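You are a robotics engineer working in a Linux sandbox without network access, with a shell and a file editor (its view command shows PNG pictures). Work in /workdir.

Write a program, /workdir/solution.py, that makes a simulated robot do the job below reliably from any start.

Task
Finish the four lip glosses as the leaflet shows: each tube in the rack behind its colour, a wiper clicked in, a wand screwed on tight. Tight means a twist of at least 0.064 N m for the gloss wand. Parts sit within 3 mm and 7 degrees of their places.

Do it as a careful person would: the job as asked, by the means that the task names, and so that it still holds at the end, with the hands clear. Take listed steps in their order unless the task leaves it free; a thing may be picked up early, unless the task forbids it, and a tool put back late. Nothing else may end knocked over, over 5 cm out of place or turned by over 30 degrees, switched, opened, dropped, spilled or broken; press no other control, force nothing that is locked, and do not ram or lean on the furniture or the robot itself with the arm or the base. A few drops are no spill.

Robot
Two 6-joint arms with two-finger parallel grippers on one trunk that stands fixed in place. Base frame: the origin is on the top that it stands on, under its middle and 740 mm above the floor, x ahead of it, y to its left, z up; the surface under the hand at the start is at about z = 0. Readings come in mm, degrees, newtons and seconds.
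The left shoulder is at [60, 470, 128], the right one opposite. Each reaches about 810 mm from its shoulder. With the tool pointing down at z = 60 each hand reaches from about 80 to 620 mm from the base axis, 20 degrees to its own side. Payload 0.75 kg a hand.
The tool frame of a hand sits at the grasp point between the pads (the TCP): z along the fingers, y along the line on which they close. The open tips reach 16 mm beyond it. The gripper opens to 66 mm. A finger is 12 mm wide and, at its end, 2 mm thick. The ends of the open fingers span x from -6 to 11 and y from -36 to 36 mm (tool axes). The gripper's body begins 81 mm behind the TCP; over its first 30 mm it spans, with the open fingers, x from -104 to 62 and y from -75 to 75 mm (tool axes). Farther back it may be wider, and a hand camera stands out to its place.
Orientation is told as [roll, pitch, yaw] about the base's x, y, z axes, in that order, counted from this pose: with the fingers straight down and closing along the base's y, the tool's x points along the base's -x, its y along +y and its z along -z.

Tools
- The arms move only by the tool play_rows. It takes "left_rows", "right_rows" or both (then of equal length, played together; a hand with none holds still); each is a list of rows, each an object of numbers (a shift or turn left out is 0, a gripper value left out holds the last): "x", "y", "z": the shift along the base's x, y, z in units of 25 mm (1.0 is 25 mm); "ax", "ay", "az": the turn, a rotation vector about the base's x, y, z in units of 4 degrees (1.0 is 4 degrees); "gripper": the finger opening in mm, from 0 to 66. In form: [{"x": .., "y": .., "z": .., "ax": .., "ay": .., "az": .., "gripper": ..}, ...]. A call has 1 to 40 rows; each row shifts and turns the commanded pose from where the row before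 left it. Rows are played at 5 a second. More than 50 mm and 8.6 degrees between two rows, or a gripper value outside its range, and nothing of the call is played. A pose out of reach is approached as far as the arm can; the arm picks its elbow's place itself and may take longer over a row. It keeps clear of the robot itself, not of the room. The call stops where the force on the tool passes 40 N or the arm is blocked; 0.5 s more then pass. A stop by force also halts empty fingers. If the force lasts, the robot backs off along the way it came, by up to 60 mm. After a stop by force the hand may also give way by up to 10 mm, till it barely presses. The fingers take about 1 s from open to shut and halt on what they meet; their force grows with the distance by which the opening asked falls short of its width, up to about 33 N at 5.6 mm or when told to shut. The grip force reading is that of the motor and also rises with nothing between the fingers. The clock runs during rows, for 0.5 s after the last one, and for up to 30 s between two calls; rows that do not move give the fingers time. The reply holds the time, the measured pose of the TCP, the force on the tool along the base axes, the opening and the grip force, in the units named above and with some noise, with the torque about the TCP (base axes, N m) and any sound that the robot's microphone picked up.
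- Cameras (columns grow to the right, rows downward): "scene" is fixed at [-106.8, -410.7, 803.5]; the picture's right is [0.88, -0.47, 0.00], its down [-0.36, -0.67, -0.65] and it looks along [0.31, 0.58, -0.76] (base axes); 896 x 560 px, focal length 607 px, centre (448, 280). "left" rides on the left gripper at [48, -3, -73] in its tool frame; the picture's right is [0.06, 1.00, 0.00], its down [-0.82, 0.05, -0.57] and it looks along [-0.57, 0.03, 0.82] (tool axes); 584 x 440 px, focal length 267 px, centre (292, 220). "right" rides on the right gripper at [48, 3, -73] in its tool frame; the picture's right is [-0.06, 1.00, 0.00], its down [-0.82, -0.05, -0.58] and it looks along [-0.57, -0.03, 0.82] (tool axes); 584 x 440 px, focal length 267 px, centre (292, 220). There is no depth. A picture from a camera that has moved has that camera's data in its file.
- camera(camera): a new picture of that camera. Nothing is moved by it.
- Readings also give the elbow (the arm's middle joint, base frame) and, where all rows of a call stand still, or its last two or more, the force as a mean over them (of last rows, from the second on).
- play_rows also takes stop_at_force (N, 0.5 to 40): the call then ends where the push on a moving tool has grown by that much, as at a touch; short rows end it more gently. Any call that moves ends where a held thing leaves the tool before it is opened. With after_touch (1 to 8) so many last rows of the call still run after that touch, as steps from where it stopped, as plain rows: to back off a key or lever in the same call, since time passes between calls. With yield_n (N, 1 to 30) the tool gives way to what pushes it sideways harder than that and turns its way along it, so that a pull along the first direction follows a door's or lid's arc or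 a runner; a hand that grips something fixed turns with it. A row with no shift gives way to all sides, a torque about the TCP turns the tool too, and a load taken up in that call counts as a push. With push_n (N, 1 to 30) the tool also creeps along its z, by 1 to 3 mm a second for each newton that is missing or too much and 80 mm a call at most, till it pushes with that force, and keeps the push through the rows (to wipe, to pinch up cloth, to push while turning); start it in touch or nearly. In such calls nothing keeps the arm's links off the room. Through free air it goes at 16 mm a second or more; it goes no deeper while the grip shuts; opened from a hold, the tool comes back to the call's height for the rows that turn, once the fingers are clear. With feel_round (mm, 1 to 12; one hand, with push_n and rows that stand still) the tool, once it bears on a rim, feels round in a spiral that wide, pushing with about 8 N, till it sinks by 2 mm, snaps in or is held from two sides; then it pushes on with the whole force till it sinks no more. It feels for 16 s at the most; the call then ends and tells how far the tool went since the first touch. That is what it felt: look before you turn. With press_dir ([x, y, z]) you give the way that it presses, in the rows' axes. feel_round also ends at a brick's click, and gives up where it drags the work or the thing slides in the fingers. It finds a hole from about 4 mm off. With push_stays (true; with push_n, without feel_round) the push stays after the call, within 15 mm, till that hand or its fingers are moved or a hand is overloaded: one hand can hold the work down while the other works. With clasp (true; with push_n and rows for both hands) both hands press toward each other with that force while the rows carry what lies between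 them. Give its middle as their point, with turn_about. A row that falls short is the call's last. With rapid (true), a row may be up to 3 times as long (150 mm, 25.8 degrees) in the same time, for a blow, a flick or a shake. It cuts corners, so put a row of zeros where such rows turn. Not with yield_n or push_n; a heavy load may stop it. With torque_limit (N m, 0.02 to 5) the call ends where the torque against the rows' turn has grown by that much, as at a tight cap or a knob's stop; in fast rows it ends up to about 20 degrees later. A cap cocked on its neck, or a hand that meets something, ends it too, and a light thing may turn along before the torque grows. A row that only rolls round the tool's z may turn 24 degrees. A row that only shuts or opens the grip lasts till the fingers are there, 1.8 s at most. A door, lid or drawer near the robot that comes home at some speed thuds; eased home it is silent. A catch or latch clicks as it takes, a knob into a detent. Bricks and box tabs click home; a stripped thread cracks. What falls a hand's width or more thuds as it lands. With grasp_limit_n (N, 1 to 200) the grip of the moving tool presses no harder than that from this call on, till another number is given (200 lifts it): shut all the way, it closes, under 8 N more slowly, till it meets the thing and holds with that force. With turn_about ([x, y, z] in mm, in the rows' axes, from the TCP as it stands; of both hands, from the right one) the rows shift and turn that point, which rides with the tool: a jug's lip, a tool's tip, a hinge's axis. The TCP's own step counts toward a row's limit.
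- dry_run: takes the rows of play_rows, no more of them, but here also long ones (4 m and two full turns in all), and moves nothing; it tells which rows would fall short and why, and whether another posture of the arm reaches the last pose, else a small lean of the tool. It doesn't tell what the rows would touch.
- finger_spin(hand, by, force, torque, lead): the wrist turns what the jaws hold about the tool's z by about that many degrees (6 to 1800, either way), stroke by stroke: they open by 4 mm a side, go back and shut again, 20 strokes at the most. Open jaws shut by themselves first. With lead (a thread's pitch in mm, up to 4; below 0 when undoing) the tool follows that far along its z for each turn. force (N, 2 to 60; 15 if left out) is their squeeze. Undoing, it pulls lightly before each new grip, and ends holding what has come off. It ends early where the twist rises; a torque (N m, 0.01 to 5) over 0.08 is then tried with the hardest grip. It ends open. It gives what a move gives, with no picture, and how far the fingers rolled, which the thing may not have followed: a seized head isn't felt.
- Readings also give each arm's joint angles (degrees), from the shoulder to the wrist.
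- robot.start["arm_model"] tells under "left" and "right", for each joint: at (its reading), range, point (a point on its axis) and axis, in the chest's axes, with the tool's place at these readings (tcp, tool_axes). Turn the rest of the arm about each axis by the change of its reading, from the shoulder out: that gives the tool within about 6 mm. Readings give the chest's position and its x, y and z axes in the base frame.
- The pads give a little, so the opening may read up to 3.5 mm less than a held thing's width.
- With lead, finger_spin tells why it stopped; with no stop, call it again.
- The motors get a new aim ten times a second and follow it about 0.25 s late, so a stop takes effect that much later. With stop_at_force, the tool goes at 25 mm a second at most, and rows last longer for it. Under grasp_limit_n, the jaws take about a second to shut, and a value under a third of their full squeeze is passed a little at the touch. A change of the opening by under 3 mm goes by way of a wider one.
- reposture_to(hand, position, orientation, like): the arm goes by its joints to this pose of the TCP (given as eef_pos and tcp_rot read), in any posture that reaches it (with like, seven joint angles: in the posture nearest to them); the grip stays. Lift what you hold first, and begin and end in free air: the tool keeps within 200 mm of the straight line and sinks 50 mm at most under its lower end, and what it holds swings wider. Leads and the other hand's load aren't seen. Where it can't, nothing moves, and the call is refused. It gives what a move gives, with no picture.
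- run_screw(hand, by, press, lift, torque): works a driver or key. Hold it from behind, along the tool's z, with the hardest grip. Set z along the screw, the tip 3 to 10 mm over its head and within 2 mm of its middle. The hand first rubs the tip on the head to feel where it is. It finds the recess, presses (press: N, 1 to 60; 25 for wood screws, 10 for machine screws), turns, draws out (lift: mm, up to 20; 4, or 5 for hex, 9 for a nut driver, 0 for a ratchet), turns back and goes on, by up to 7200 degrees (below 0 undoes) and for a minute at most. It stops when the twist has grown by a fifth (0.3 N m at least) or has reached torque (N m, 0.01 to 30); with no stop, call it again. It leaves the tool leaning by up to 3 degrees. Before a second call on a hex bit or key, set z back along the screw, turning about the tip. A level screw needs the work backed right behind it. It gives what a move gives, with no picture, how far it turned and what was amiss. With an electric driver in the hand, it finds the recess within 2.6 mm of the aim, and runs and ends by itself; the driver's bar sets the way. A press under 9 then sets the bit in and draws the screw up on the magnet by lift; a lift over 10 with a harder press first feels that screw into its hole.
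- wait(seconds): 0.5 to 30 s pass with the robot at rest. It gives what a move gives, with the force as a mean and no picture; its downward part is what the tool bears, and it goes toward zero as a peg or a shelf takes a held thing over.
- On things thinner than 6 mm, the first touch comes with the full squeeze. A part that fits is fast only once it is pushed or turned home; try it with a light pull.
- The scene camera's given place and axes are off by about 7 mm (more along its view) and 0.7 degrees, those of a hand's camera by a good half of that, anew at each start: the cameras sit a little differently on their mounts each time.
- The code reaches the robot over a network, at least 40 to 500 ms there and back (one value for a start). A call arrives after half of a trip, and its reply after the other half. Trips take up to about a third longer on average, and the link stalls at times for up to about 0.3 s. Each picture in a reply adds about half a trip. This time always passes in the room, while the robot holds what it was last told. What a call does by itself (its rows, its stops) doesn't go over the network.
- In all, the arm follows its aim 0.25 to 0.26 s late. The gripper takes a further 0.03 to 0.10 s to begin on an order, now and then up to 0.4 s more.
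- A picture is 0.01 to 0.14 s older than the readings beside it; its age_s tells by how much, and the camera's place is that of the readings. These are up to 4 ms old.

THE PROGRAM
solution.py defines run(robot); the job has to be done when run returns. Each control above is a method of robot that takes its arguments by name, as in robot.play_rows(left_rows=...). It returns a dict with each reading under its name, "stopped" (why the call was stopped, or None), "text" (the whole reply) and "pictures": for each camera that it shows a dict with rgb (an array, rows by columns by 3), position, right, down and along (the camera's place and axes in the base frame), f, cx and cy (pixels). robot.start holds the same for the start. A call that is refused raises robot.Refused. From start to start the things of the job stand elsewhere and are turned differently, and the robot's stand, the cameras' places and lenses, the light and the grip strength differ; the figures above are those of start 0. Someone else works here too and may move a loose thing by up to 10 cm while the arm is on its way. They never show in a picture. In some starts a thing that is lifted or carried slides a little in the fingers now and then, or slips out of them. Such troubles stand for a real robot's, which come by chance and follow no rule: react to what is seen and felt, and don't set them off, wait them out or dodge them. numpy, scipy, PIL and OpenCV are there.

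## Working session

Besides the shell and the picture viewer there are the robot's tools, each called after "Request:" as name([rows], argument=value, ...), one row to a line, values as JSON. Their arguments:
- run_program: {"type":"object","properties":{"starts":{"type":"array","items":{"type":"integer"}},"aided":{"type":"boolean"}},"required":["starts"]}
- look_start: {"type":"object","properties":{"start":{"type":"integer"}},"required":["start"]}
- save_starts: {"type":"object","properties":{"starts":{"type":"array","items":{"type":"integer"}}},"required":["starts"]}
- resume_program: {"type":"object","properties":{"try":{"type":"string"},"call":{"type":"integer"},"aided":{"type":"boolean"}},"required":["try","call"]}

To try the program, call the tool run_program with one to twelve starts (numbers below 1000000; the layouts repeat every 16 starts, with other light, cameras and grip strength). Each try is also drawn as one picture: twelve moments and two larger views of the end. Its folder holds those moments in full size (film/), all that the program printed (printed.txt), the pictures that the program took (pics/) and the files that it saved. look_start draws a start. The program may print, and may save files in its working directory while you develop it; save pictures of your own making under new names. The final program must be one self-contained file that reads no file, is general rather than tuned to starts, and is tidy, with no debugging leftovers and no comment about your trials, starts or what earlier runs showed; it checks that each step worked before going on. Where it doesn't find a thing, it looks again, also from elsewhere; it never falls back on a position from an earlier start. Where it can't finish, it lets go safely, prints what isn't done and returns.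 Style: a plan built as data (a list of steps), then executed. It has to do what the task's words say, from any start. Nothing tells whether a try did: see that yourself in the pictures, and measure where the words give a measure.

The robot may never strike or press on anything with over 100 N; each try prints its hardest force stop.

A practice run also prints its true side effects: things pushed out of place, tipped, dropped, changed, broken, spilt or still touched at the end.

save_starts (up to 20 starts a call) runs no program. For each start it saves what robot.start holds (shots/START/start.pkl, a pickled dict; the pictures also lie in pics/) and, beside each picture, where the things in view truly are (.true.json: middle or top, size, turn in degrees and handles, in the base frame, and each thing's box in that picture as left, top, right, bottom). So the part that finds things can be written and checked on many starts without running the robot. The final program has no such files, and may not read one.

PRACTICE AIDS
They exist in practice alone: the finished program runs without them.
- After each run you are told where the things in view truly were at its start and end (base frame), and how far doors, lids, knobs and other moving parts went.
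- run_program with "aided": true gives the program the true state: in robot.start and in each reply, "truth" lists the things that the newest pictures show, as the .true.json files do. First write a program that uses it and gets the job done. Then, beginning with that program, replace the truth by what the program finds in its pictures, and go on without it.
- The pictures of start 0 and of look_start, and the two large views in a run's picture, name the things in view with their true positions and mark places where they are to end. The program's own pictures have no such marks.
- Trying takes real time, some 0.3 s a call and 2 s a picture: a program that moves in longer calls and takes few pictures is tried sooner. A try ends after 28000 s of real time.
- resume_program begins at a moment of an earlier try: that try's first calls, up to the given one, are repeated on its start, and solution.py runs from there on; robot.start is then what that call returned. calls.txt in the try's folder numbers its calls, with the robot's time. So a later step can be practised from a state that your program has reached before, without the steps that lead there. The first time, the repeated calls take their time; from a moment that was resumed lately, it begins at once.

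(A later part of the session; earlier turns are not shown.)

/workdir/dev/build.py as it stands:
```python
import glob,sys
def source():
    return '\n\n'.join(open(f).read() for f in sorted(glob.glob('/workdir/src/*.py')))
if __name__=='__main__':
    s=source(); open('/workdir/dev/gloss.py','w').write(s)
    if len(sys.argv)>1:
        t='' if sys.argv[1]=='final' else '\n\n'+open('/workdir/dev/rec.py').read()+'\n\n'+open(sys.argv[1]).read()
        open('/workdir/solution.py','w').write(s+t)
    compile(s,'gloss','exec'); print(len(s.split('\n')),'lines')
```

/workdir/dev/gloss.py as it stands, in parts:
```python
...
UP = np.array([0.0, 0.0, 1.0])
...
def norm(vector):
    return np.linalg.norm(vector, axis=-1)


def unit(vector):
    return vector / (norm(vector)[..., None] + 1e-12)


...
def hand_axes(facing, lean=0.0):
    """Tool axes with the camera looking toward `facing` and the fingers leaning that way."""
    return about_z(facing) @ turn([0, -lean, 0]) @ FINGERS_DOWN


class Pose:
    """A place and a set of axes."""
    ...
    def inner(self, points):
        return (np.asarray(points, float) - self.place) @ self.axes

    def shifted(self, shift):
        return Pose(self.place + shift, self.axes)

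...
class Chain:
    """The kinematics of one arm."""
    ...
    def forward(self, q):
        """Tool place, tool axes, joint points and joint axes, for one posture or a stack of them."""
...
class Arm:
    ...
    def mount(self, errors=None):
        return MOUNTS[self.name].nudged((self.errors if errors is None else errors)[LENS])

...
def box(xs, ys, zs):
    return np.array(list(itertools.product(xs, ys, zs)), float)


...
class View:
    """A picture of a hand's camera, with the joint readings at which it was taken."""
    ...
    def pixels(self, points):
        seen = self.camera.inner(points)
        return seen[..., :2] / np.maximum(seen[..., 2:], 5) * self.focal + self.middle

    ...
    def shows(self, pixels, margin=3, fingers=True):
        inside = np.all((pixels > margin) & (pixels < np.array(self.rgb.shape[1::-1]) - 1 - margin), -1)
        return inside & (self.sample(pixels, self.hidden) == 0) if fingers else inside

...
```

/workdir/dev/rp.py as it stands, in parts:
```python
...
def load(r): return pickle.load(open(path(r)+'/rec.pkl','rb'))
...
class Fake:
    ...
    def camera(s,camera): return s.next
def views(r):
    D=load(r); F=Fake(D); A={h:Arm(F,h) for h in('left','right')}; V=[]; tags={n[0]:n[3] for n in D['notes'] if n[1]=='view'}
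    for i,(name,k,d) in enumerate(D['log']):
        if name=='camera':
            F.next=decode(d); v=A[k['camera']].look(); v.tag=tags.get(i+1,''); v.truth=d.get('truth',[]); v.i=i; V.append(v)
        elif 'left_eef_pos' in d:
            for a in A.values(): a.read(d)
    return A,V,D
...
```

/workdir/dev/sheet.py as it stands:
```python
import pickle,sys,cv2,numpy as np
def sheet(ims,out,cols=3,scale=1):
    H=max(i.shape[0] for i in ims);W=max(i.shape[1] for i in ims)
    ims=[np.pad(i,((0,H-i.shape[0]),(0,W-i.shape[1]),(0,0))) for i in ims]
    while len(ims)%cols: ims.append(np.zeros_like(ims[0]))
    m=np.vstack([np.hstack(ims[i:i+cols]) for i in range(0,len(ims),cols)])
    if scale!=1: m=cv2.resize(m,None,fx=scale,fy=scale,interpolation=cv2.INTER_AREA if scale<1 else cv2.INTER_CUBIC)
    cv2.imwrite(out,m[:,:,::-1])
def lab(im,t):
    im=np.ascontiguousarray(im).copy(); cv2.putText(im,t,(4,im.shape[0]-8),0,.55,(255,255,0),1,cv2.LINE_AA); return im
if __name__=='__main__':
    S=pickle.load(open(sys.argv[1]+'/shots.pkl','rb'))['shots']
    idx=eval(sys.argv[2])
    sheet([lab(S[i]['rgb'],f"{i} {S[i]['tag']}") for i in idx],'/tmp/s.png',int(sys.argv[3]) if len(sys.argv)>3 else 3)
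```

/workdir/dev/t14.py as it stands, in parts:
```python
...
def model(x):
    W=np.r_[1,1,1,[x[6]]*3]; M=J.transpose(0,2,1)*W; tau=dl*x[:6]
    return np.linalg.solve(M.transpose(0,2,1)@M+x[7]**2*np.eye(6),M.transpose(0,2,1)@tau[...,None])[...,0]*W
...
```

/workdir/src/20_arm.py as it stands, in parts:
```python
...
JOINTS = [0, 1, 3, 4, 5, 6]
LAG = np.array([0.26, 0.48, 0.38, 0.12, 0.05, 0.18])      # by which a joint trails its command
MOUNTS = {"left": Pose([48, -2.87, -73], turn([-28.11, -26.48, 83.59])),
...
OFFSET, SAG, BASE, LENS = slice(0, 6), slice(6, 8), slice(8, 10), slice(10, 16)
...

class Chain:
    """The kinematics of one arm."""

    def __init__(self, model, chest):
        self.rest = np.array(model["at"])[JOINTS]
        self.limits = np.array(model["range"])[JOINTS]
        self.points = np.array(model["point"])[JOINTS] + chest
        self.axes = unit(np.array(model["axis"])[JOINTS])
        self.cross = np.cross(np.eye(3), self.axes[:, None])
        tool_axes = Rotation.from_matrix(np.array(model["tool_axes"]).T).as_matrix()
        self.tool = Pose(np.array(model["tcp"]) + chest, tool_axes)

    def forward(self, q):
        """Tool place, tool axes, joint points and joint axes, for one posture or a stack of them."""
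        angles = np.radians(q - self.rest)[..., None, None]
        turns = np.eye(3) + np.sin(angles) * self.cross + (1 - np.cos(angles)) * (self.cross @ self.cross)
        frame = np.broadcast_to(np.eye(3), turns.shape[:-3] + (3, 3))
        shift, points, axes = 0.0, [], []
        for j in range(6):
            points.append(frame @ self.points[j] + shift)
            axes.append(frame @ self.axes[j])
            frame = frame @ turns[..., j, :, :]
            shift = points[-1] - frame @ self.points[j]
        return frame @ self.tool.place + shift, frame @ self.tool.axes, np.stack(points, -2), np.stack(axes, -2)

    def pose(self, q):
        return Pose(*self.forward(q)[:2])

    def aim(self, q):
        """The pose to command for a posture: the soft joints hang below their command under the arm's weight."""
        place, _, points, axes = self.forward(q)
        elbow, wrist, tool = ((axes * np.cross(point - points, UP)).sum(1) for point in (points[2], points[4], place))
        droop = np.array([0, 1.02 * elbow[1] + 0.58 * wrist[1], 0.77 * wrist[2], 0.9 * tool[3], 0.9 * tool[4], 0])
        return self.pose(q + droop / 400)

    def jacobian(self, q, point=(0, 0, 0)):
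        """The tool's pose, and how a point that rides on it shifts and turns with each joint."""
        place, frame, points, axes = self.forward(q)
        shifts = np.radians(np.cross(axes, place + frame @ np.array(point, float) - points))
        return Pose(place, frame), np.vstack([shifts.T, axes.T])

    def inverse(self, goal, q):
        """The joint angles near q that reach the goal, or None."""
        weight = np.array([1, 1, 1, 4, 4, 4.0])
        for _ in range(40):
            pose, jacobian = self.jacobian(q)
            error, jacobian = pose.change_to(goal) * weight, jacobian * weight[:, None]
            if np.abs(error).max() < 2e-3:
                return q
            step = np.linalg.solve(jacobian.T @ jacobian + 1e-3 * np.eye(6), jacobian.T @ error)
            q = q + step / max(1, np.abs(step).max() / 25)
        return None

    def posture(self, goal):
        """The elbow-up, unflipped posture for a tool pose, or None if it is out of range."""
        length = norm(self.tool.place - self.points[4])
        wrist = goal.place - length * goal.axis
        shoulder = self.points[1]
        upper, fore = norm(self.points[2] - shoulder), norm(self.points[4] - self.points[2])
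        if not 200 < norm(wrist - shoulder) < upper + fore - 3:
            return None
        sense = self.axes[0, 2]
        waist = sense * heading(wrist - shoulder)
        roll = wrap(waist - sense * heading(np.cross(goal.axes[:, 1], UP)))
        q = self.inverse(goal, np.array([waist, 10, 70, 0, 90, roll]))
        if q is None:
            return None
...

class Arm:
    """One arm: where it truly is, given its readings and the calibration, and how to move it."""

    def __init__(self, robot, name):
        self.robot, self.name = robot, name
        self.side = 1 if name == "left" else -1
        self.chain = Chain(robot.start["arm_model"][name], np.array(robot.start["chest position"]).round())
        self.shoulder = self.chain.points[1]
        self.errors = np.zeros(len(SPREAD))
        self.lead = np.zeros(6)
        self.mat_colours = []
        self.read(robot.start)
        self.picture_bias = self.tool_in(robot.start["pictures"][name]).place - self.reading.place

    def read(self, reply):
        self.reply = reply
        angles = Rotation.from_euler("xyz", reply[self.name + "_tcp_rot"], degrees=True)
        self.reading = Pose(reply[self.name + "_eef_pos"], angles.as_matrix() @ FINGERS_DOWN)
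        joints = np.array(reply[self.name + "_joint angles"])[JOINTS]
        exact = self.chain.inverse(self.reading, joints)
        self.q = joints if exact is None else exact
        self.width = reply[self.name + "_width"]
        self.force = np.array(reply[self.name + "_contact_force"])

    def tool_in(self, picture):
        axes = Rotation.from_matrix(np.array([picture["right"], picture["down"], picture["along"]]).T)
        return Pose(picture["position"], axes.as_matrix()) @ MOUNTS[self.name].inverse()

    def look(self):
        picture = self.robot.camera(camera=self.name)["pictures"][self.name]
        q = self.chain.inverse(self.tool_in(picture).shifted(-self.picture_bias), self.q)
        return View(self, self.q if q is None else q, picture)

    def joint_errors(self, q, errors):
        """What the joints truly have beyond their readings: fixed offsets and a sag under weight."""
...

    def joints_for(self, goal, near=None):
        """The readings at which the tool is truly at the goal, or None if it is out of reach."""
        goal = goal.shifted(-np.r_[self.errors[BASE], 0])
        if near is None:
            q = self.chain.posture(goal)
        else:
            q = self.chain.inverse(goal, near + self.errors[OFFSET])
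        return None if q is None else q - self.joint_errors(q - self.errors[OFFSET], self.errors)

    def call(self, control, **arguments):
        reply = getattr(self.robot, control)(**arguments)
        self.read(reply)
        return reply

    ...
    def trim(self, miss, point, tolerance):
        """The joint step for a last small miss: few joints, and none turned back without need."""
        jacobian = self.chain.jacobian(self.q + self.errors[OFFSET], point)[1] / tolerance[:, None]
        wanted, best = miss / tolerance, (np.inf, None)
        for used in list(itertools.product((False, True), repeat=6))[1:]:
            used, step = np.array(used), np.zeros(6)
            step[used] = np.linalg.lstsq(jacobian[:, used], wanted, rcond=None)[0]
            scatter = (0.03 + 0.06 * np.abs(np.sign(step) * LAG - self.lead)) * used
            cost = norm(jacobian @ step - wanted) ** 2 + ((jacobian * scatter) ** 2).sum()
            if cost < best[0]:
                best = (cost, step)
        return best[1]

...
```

View /tmp/s.png

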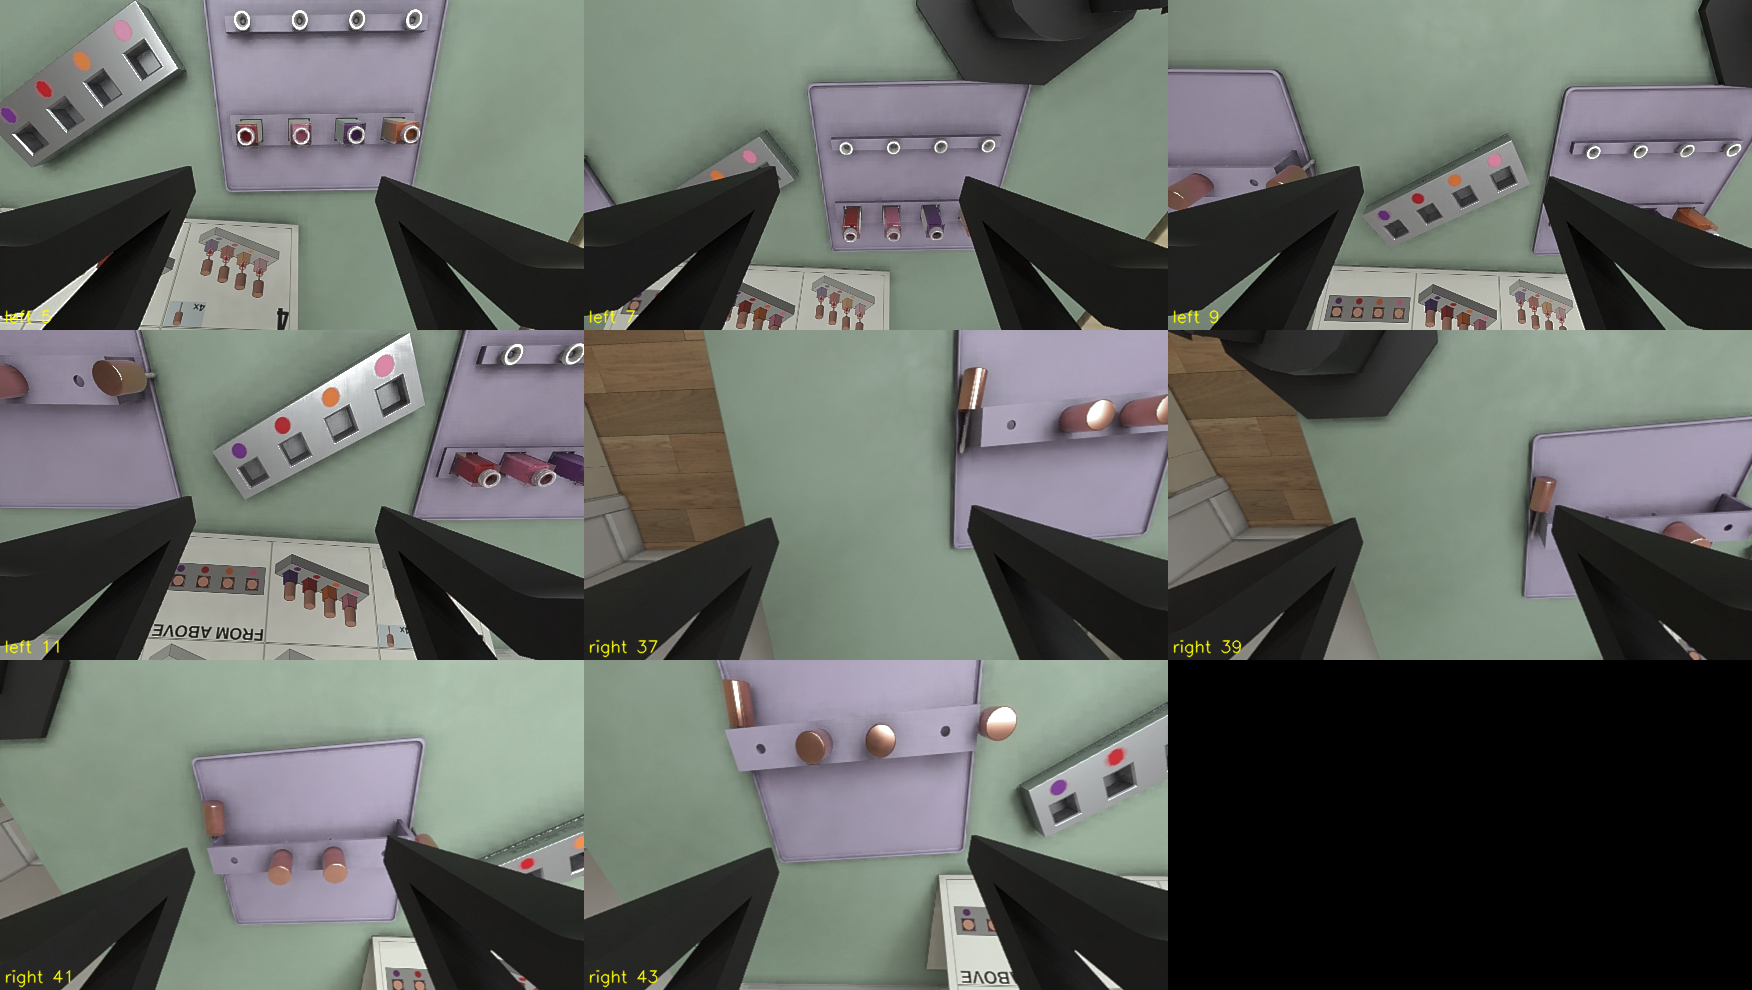

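```bash
cd /workdir/dev; cat > /tmp/a.py <<'E'
from rp import *
import pickle
for s in (0,3,9):
    S=pickle.load(open(f'/workdir/shots/{s}/start.pkl','rb'))
    for h in ('left','right'):
        c=Chain(S['arm_model'][h],np.array(S['chest position']).round())
        p,f,pts,ax=c.forward(np.zeros(6)); print(s,h,S['chest position'],p,pts.ravel())
print(S['arm_model']['left'])
E
PYTHONPATH=. python /tmp/a.py; ls /workdir/shots; cat lay.py | head -40; python - <<'E'
import json
T=json.load(open('/workdir/shots/0/pics/000_scene.true.json')) if 0 else None
import glob; print(glob.glob('/workdir/shots/0/**',recursive=True))
E
```

```text
0
1
10
11
12
13
14
15
2
3
4
5
6
7
8
9
from geo import *
import json,glob
def truth(k):
    T={}
    for f in glob.glob(f'../shots/{k}/pics/*.true.json')+glob.glob(f'../shots/{k}/*.true.json'):
        d=json.load(open(f)); d=d if isinstance(d,list) else d.get('things',d)
        for t in d: T[t['name'],tuple(t['centre'])]=t
    return list(T.values())
if __name__=='__main__':
  ims=[]
  for k in range(16):
    im=np.full((330,480,3),255,'u1'); S=.42
    px=lambda p:(int(270-p[1]*S),int(320-p[0]*S))
    for t in truth(k):
        c=np.array(t['centre']);R=Rz(t.get('yaw',0));s=np.array(t['size'])/2
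        P=[px(c+R@[a*s[0],b*s[1],0]) for a,b in((1,1),(1,-1),(-1,-1),(-1,1))]
        col=(200,0,0) if 'wand' in t['name'] and 'tray' not in t['name'] else (0,0,200) if 'wiper' in t['name'] else (0,0,0)
        cv2.polylines(im,[np.array(P)],True,col,1)
        if 'rack' in t['name']: cv2.circle(im,px(c+R@[-78,-18,0]),3,(255,0,200),-1)
        if 'leaf' in t['name']: print(k,t['centre'],t['size'],t.get('yaw'),t.get('tilt'))
        if ('wand' in t['name'] and 'tray' not in t['name'] and abs(c[2]-52)>2) or ('wiper' in t['name'] and abs(c[2]-21)>1): print('     ',{a:b for a,b in t.items() if a!='box'})
    for y in(470,-470): cv2.circle(im,px((60,y)),int(590*S),(0,180,0),1)
    cv2.putText(im,str(k),(5,20),0,.7,(0,0,0),2); cv2.rectangle(im,(0,0),(479,329),(150,150,150))
    ims.append(im)
  sheet(ims,'/tmp/s.png',4)
['/workdir/shots/0/', '/workdir/shots/0/start.pkl', '/workdir/shots/0/pics', '/workdir/shots/0/pics/000_scene.png', '/workdir/shots/0/pics/000_left.json', '/workdir/shots/0/pics/000_left.png', '/workdir/shots/0/pics/000_scene.json', '/workdir/shots/0/pics/000_scene.true.json', '/workdir/shots/0/pics/000_right.true.json', '/workdir/shots/0/pics/000_right.png', '/workdir/shots/0/pics/000_left.true.json', '/workdir/shots/0/pics/000_right.json']Traceback (most recent call last):
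  File "/tmp/a.py", line 1, in <module>
    from rp import *
  File "/workdir/dev/rp.py", line 2, in <module>
    import gloss
  File "/workdir/dev/gloss.py", line 8, in <module>
    import cv2
ModuleNotFoundError: No module named 'cv2'
```

```bash
cd /workdir/dev; echo $PYTHONPATH; cp /tmp/a.py a.py; python a.py; python lay.py | cut -c1-200
```

```text
0 left [-0.2, 0.2, 127.9] [119.35 469.97 927.79] [ 60.   470.    80.    60.   470.   128.   119.51 470.01 428.03 119.46 470.03 628.04 119.48 469.99 728.05 119.47 469.94 832.77]
0 right [-0.2, 0.2, 127.9] [ 119.42 -470.02  927.84] [  60.   -470.     80.     60.   -470.    128.    119.46 -469.98  428.01  119.47 -469.98  628.02  119.44 -469.96  728.09  119.43 -470.01  832.92]
3 left [-0.1, -0.1, 128.0] [119.51 470.02 927.85] [ 60.   470.    80.    60.   470.   128.   119.52 470.05 428.06 119.51 470.02 628.04 119.57 470.02 728.1  119.57 470.02 832.83]
3 right [-0.1, -0.1, 128.0] [ 119.46 -470.06  927.82] [  60.   -470.     80.     60.   -470.    128.    119.55 -469.94  428.07  119.57 -470.01  628.08  119.53 -469.93  728.07  119.51 -470.03  832.89]
9 left [0.0, -0.1, 128.0] [119.57 470.04 927.8 ] [ 60.   470.    80.    60.   470.   128.   119.56 470.06 427.99 119.57 470.03 627.96 119.62 470.01 728.05 119.7  469.99 832.78]
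9 right [0.0, -0.1, 128.0] [ 119.44 -469.97  927.76] [  60.   -470.     80.     60.   -470.    128.    119.52 -469.98  428.02  119.53 -470.01  628.    119.48 -469.99  728.01  119.43 -470.04  832.84]
{'at': [62.08, 30.57, 0.0, 38.63, 0.03, 112.08, 61.57], 'range': [[-175.0, 175.0], [-104.0, 70.0], [0.0, 0.0], [2.0, 178.0], [-175.0, 175.0], [-105.0, 126.0], [-175.0, 175.0]], 'point': [[60.0, 470.0, -48.0], [60.0, 470.0, 0.0], [60.0, 470.0, 0.0], [155.5, 289.9, 228.0], [243.0, 124.7, 299.0], [286.8, 42.0, 334.5], [285.6, 44.1, 229.8]], 'axis': [[0.0, 0.0, -1.0], [0.8836, 0.4682, 0.0], [0.0, 0.0, 0.0], [0.8836, 0.4682, 0.0], [-0.4377, 0.8261, -0.355], [0.8837, 0.4681, -0.0005], [0.0109, -0.0196, 0.9997]], 'slides': [False, False, False, False, False, False, False], 'tcp': [284.7, 46.0, 134.8], 'tool_axes': [[-0.9999, 0.0082, 0.0103], [0.0084, 0.9998, 0.0195], [-0.0101, 0.0196, -0.9998]]}
      {'name': 'gloss wand', 'centre': [270.0, -27.0, 39.0], 'size': [23.0, 23.0, 78.0], 'yaw': 114.0, 'tilt': 3, 'foot_top_z': [-1.0, 79.0]}
      {'name': 'gloss wand', 'centre': [269.0, -258.0, 18.0], 'size': [23.0, 23.0, 78.0], 'yaw': -99.0, 'tilt': 92, 'foot_top_z': [0.0, 35.0]}
0 [547.0, 160.0, 133.0] [420.0, 193.0, 265.0] -91.0 0
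      {'name': 'white wiper', 'centre': [193.0, 414.0, 11.0], 'size': [14.0, 14.0, 12.0], 'yaw': -6.0, 'tilt': 72, 'foot_top_z': [3.0, 20.0]}
      {'name': 'gloss wand', 'centre': [159.0, -29.0, 12.0], 'size': [23.0, 23.0, 78.0], 'yaw': -86.0, 'tilt': 90, 'foot_top_z': [-4.0, 27.0]}
      {'name': 'white wiper', 'centre': [174.0, 253.0, 11.0], 'size': [14.0, 14.0, 12.0], 'yaw': -46.0, 'tilt': 0, 'foot_top_z': [5.0, 17.0]}
1 [522.0, 67.0, 133.0] [420.0, 193.0, 265.0] -89.0 0
2 [561.0, 13.0, 133.0] [420.0, 193.0, 265.0] -86.0 0
      {'name': 'gloss wand', 'centre': [322.0, -381.0, 12.0], 'size': [23.0, 23.0, 78.0], 'yaw': 92.0, 'tilt': 91, 'foot_top_z': [-2.0, 26.0]}
3 [559.0, 17.0, 133.0] [420.0, 193.0, 265.0] -90.0 0
      {'name': 'gloss wand', 'centre': [294.0, -84.0, 17.0], 'size': [23.0, 23.0, 78.0], 'yaw': 121.0, 'tilt': 90, 'foot_top_z': [5.0, 28.0]}
4 [612.0, 117.0, 133.0] [420.0, 193.0, 265.0] -89.0 0
      {'name': 'gloss wand', 'centre': [336.0, -144.0, 12.0], 'size': [23.0, 23.0, 78.0], 'yaw': -8.0, 'tilt': 90, 'foot_top_z': [-1.0, 24.0]}
5 [600.0, -83.0, 133.0] [420.0, 193.0, 265.0] -92.0 0
      {'name': 'gloss wand', 'centre': [322.0, -303.0, 12.0], 'size': [23.0, 23.0, 78.0], 'yaw': 108.0, 'tilt': 91, 'foot_top_z': [-1.0, 25.0]}
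6 [524.0, 97.0, 133.0] [420.0, 193.0, 265.0] -90.0 0
      {'name': 'white wiper', 'centre': [236.0, 410.0, 12.0], 'size': [14.0, 14.0, 12.0], 'yaw': 16.0, 'tilt': 78, 'foot_top_z': [0.0, 23.0]}
      {'name': 'gloss wand', 'centre': [255.0, -242.0, 17.0], 'size': [23.0, 23.0, 78.0], 'yaw': 88.0, 'tilt': 90, 'foot_top_z': [4.0, 29.0]}
7 [570.0, -86.0, 133.0] [420.0, 193.0, 265.0] -92.0 0
      {'name': 'white wiper', 'centre': [252.0, 296.0, 11.0], 'size': [14.0, 14.0, 12.0], 'yaw': 3.0, 'tilt': 0, 'foot_top_z': [5.0, 17.0]}
8 [557.0, 57.0, 133.0] [420.0, 193.0, 265.0] -94.0 0
      {'name': 'white wiper', 'centre': [218.0, 252.0, 11.0], 'size': [14.0, 14.0, 12.0], 'yaw': -114.0, 'tilt': 0, 'foot_top_z': [5.0, 17.0]}
9 [548.0, -126.0, 133.0] [420.0, 193.0, 265.0] -90.0 0
      {'name': 'gloss wand', 'centre': [312.0, -84.0, 12.0], 'size': [23.0, 23.0, 78.0], 'yaw': -87.0, 'tilt': 91, 'foot_top_z': [-5.0, 28.0]}
10 [536.0, -100.0, 133.0] [420.0, 193.0, 265.0] -85.0 0
      {'name': 'white wiper', 'centre': [226.0, 360.0, 11.0], 'size': [14.0, 14.0, 12.0], 'yaw': -135.0, 'tilt': 0, 'foot_top_z': [5.0, 17.0]}
      {'name': 'gloss wand', 'centre': [223.0, -376.0, 12.0], 'size': [23.0, 23.0, 78.0], 'yaw': -77.0, 'tilt': 91, 'foot_top_z': [-3.0, 27.0]}
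11 [562.0, 21.0, 133.0] [420.0, 193.0, 265.0] -89.0 0
      {'name': 'white wiper', 'centre': [233.0, 281.0, 12.0], 'size': [14.0, 14.0, 12.0], 'yaw': 19.0, 'tilt': 11, 'foot_top_z': [4.0, 19.0]}
12 [559.0, -73.0, 133.0] [420.0, 193.0, 265.0] -92.0 0
      {'name': 'gloss wand', 'centre': [296.0, -409.0, 12.0], 'size': [23.0, 23.0, 78.0], 'yaw': 70.0, 'tilt': 91, 'foot_top_z': [-5.0, 29.0]}
13 [535.0, 48.0, 133.0] [420.0, 193.0, 265.0] -89.0 0
      {'name': 'gloss wand', 'centre': [274.0, -369.0, 38.0], 'size': [23.0, 23.0, 78.0], 'yaw': 40.0, 'tilt': 11, 'foot_top_z': [-3.0, 80.0]}
14 [561.0, 9.0, 133.0] [420.0, 193.0, 265.0] -87.0 0
15 [564.0, -46.0, 133.0] [420.0, 193.0, 265.0] -93.0 0
```

View /tmp/s.png

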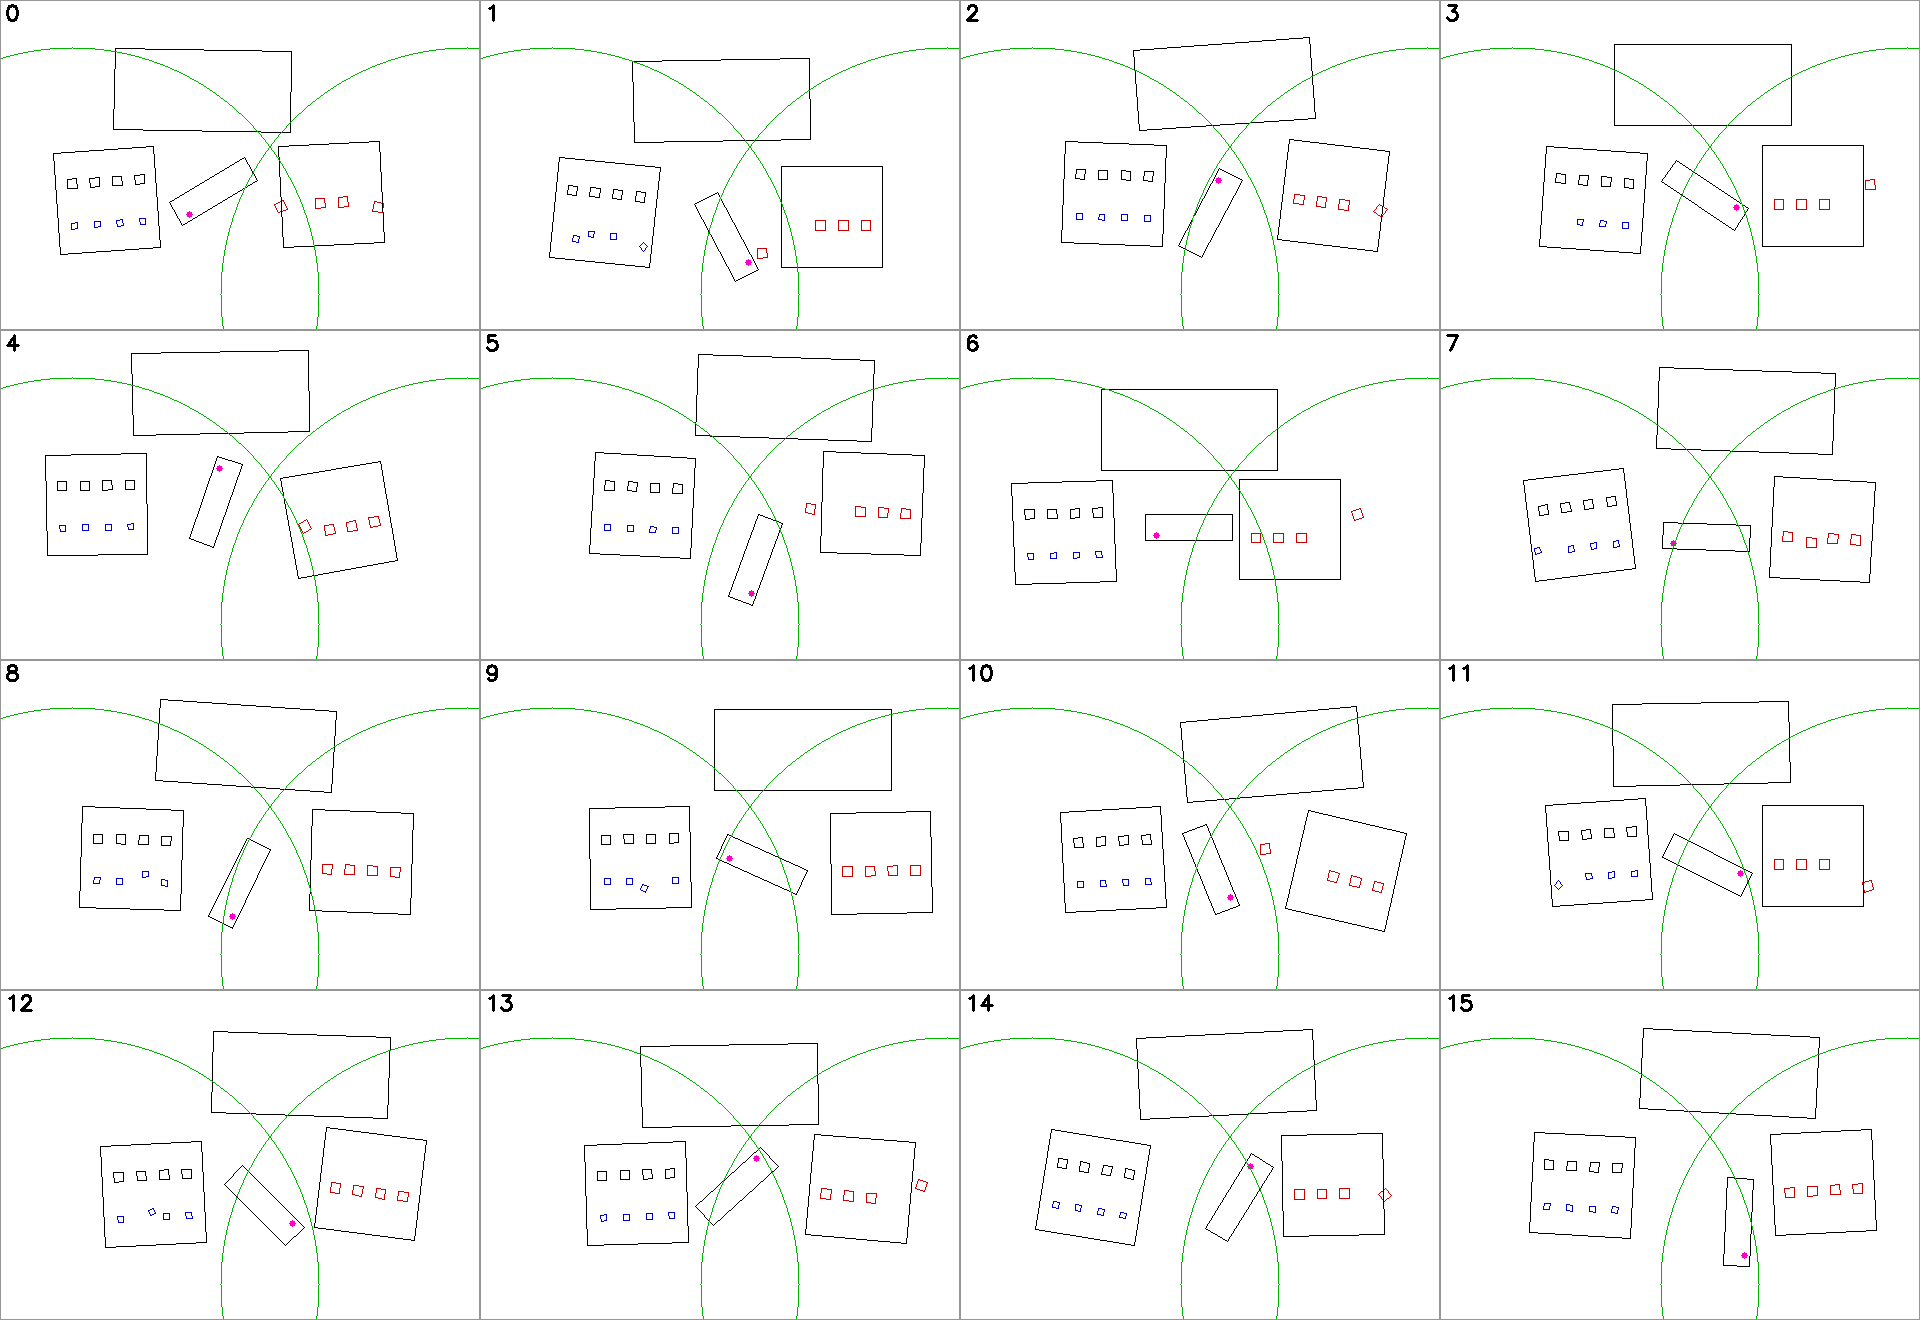

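```bash
cd /workdir; cp -r src /tmp/src_old; python - <<'E'
s=open('src/20_arm.py').read()
a=s.index('class Chain:'); b=s.index('class Arm:')
s=s[:a]+'''class Chain:
    """The kinematics of one arm: waist, shoulder, elbow, and a wrist whose three axes meet in a point."""

    def __init__(self, model, chest):
        self.shoulder = np.array(model["point"][1]) + chest
        self.limits = np.array(model["range"])[JOINTS] + [4, -4]
        self.limits[3:5] = [-150, 150], [15, self.limits[4, 1]]      # well clear of a flip of the wrist
        self.sense = np.sign(model["axis"][0][2])
        self.axes = np.array([[0, 0, self.sense], [0, 1, 0]])[[0, 1, 1, 0, 1, 0]]
        self.cross = np.cross(np.eye(3), self.axes[:, None])

    def forward(self, q):
        """Tool place, tool axes, joint points and joint axes, for one posture or a stack of them."""
        angles = np.radians(q)[..., None, None]
        turns = np.eye(3) + np.sin(angles) * self.cross + (1 - np.cos(angles)) * (self.cross @ self.cross)
        frame = np.broadcast_to(np.eye(3), turns.shape[:-3] + (3, 3))
        place, points, axes = self.shoulder + frame @ np.zeros(3), [], []
        for j in range(6):
            points.append(place)
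            axes.append(frame @ self.axes[j])
            frame = frame @ turns[..., j, :, :]
            place = place + frame @ LINKS[j]
        return place, frame, np.stack(points, -2), np.stack(axes, -2)

    def pose(self, q):
        return Pose(*self.forward(q)[:2])

    def inverse(self, place, axes):
        """The elbow-up joint angles for a tool pose or a stack of them; not numbers where it is too far."""
        reach = place - axes @ LINKS[4:].sum(0) - self.shoulder
        upper, fore = norm(LINKS[1]), norm(LINKS[2] + LINKS[3])
        crank, waist = np.arctan2(LINKS[1, 0], LINKS[1, 2]), np.arctan2(reach[..., 1], reach[..., 0])
        cosine = (norm(reach) ** 2 - upper ** 2 - fore ** 2) / (2 * upper * fore)
        bend = np.arccos(np.where(np.abs(cosine) < 1, cosine, np.nan))
        rise = np.arctan2(norm(reach[..., :2]), reach[..., 2]) - np.arctan2(np.sin(bend), upper / fore + cosine)
        forearm = Rotation.from_euler("ZY", np.stack([waist, np.nan_to_num(rise + bend)], -1)).as_matrix()
        rest = np.swapaxes(forearm, -1, -2) @ axes
        twist, roll = np.arctan2(rest[..., 1, 2], rest[..., 0, 2]), np.arctan2(rest[..., 2, 1], -rest[..., 2, 0])
        angles = [waist, rise - crank, bend + crank, twist, np.arccos(np.clip(rest[..., 2, 2], -1, 1)), roll]
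        return np.degrees(np.stack(angles, -1)) * self.axes.sum(1)

    def allows(self, q):
        return np.all((q > self.limits[:, 0]) & (q < self.limits[:, 1]), -1) & (q[..., 2] > 24)

    def aim(self, q):
        """The pose to command for a posture: the soft joints hang below their command under the arm's weight."""
        place, _, points, axes = self.forward(q)
        elbow, wrist, tool = ((axes * np.cross(point - points, UP)).sum(1) for point in (points[2], points[4], place))
        droop = np.array([0, 1.02 * elbow[1] + 0.58 * wrist[1], 0.77 * wrist[2], 0.9 * tool[3], 0.9 * tool[4], 0])
        return self.pose(q + droop / 400)

    def jacobian(self, q, point):
        """How a point that rides on the tool shifts and turns with each joint."""
        place, frame, points, axes = self.forward(q)
        shifts = np.radians(np.cross(axes, place + frame @ np.array(point, float) - points))
        return np.vstack([shifts.T, axes.T])


'''+s[b:]
s=s.replace('''LAG = np''','''LINKS = np.array([[0, 0, 0], [59.5, 0, 300], [0, 0, 200], [0, 0, 100], [0, 0, 104.8], [0, 0, 95]])
LAG = np''')
s=s.replace('self.shoulder = self.chain.points[1]','self.shoulder = self.chain.shoulder')
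s=s.replace('''        joints = np.array(reply[self.name + "_joint angles"])[JOINTS]
        exact = self.chain.inverse(self.reading, joints)
        self.q = joints if exact is None else exact
''','''        self.q = self.chain.inverse(self.reading.place, self.reading.axes)
''')
s=s.replace('''        q = self.chain.inverse(self.tool_in(picture).shifted(-self.picture_bias), self.q)
        return View(self, self.q if q is None else q, picture)
''','''        tool = self.tool_in(picture)
        return View(self, self.chain.inverse(tool.place - self.picture_bias, tool.axes), picture)
''')
a=s.index('    def joints_for'); b=s.index('    def call(')
s=s[:a]+'''    def joints_for(self, goal):
        """The readings at which the tool is truly at the goal, or at each of a stack of goals."""
        q = self.chain.inverse(goal.place - np.r_[self.errors[BASE], 0], goal.axes)
        return q - self.joint_errors(q - self.errors[OFFSET], self.errors)

'''+s[b:]
s=s.replace("self.chain.jacobian(self.q + self.errors[OFFSET], point)[1] /","self.chain.jacobian(self.q + self.errors[OFFSET], point) /")
open('src/20_arm.py','w').write(s)
E
cd dev; python build.py; cat > a.py <<'E'
from rp import *
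D=load('016_start27'); F=Fake(D); A={h:Arm(F,h) for h in('left','right')}; E={h:[] for h in A}
for n,k,d in D['log']:
    if 'left_eef_pos' in d:
        for h,a in A.items():
            a.read(d); E[h].append(a.q-np.array(d[h+'_joint angles'])[JOINTS])
for h in A: e=np.array(E[h]); print(h,e.mean(0),e.std(0),np.abs(e).max(0))
a=A['left']; q=np.random.uniform([-100,-50,30,-140,20,-170],[100,60,170,140,120,170],(1000,6)); p,f,_,_=a.chain.forward(q); e=np.abs(a.chain.inverse(p,f)-q).max(1); print((e<1e-6).mean())
E
python a.py; python t2.py 012_start0 012_start7 012_start12 012_start14
```

```text
686 lines
left [-0.01  0.01 -0.04 -0.01 -0.03  0.04] [0.05 0.04 0.08 0.03 0.04 0.06] [0.13 0.16 0.23 0.14 0.21 0.19]
right [ 0.01 -0.   -0.04 -0.01  0.02  0.06] [0.04 0.05 0.06 0.04 0.07 0.05] [0.1  0.21 0.49 0.13 0.3  0.2 ]
0.937
012_start0 ['pink', 'orange', 'red', 'purple'] cost 45.8 1 [302.95 133.45 -59.02] [306.0, 134.0, 14.0] t 4.4
    left [ 0.34 -0.29  0.37 -0.12 -0.15 -0.3   0.22 -0.07 -0.    0.02 -0.08  1.67  3.43 -0.21  0.1   0.07] fing 121 0.17 dots 52 0.15
    right [-0.8  -0.11 -0.08  0.18  3.06 -1.89  0.15  0.12  0.   -0.02  0.09  1.42 10.63 -0.23 -0.    0.35] fing 133 0.12 dots 26 0.15
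012_start7 ['pink', 'orange', 'red', 'purple'] cost 47.5 1 [266.08   8.97 -91.85] [269.0, 8.0, 14.0] t 3.9
    left [ 2.04  1.1  -0.61 -4.71  0.22  0.15 -0.23  0.03 -0.   -0.05 -5.02 -2.98 -1.7   0.   -0.29 -0.04] fing 116 0.10 dots 32 0.12
    right [-0.86  0.28 -0.38  2.01  1.39 -0.54 -0.03  0.21  0.    0.05  6.61  1.64  5.16 -0.28  0.24  0.26] fing 119 0.14 dots 64 0.16
012_start12 ['pink', 'orange', 'red', 'purple'] cost 28.4 1 [244.54  14.08  45.74] [248.0, 14.0, 14.0] t 4.2
    left [-0.11 -0.79  0.85  0.02  0.27 -0.99  0.13  0.07  0.   -0.08  2.1   3.08 -1.23  0.07  0.01  0.41] fing 112 0.12 dots 40 0.11
    right [ 0.42 -0.16 -0.17 -0.78  0.75 -1.6  -0.05  0.12 -0.    0.08 -0.43  2.75 -4.8   0.07  0.73  0.  ] fing 109 0.11 dots 58 0.10
012_start14 ['pink', 'orange', 'red', 'purple'] cost 56.7 1 [270.13 -25.22 148.01] [267.0, -23.0, 14.0] t 3.7
    left [-1.86 -0.45  0.14  4.41  0.2  -3.75 -0.04 -0.07  0.    0.17 -0.41  1.52  1.54  0.14 -0.34 -0.66] fing 118 0.13 dots 30 0.12
    right [ 0.55  0.33 -0.18 -2.31 -0.7  -1.73  0.18  0.13 -0.   -0.17 -1.34 -1.22  4.2   0.14  0.09  0.1 ] fing 123 0.16 dots 56 0.22
```

```bash
cd /workdir/dev; cat > a.py <<'E'
from rp import *
A,V,D=views('012_start0'); a=A['left']; v=[x for x in V if x.arm is a][0]
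G=box(np.arange(90,500,15),np.arange(-520,521,15),(20,)); C=[]
for x in range(140,400,40):
  for y in range(20,480,50):
    for z in (230,270):
      for f in (-90,-45,0,45,90):
        for l in (-25,-10,5):
            g=Pose([x,y,z],hand_axes(f,l)); q=a.joints_for(g)
            if not a.chain.allows(q) or q[4]>119 or np.hypot(x,y)<170: continue
            v.camera=g@a.mount(); m=[]
            for s in(1,-1):
                P=G*[1,s,1]; px=v.pixels(P); d=P-v.camera.place; steep=-unit(d)[:,2]; res=267/v.camera.inner(P)[:,2].clip(1)
                m.append(v.shows(px,12)*np.clip(res/0.85,0,1)**2*np.clip((steep-.55)/.25,0,1))
            C.append(((x,y,z,f,l),m[0]+m[1]))
print(len(C)); M=np.array([c[1] for c in C])
w=np.where((G[:,0]>130)&(G[:,0]<440)&(abs(G[:,1])<470),1,.3)
gain=lambda t:((1-np.exp(-t/1.5))*w).sum(-1)
for n in (5,6):
    S=[]
    for it in range(n*5):
        if len(S)==n: S.pop(0)
        t=M[S].sum(0); g=gain(t+M)
        for s in S: g-=np.array([60*(norm(np.subtract(c[0][:2],C[s][0][:2]))<70) for c in C])
        S.append(g.argmax())
    t=M[S].sum(0); print([C[s][0] for s in S],np.percentile(t[w==1],[1,10,50,90]),np.percentile(t,[1,10]))
    for r in t.reshape(-1,70)[::-2]: print(''.join(str(min(9,int(x+.5))) for x in r))
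E
python a.py
```

```text
1794
[(260, 270, 270, -90, -25), (260, 170, 270, 0, -25), (340, 320, 270, -90, -25), (260, 370, 230, -90, -25), (340, 170, 270, 45, -25)] [2.33 2.87 3.78 4.69] [1.   2.06]
2223333333333222211112222212222222333222222212222111122222333333333222
1222333444432222222222222322222223333322222232222222232222334444333222
1222344444333333222222233333343444444443433333232222223333334444433222
1222444444333333223333344444445444444445444444433333223333333444442221
1222444443333344333444444444555454444545555444444444334443333444442221
1222344444444444444444444444455444444445544444444444444444444444442221
1222333333444444444444444444444444444444444444444444444444443333332221
1232333333333334444444445555444334444333445555444444444333333333332331
1233344444433333444444445555555444444444555555444444443333334444443331
1233344444443333335444444555555555445555555555444445433333444444443331
1233344444444334444444444555555544444455555554444444444434444444443321
1233344443344444444444444444543333443333455444444444444445433444433321
1233344455444433223333344444433333333333334444443333322344444544433321
1123344445444443222222232232333333333333333332332222223344445444433221
[(260, 270, 270, 0, -25), (300, 170, 270, 90, -25), (340, 320, 270, -90, -25), (260, 370, 270, -90, -25), (380, 170, 270, 45, -25), (180, 270, 270, -90, -25)] [3.04 3.51 4.25 5.11] [1.34 2.39]
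2223334444433222222122223443322234454422223344322212222222334444333222
2333444455442222232222223444333334454433333444222222332222345544443333
1224445555444444432223333445444444554444445543333322334444444555444222
1222445554444444544444333443444444554444443443333444454444444555544221
1222334554445555544444444433335554554455333344444444445555444555333221
1222344444445555444444444444444455665554444434444444445555444444433221
1222344444444444344444555444444444665444444444555444433444444444432221
1222344444444444444555554444444555656554444444555554444444444444432221
2233344444444444455555554444455665666665544444555555544444444444433332
2233444454443444445555555555555655666555555555555555544443444544443332
2233444455555444444444455555554456666554455555554444444445555544443322
2233345555555444444444444444444446666444445444444444444445555555443322
2233355554444433444444444433333345555433333344444444443344444555553322
2233344455444443333334434333333345555433333333344333333344444544433322
```

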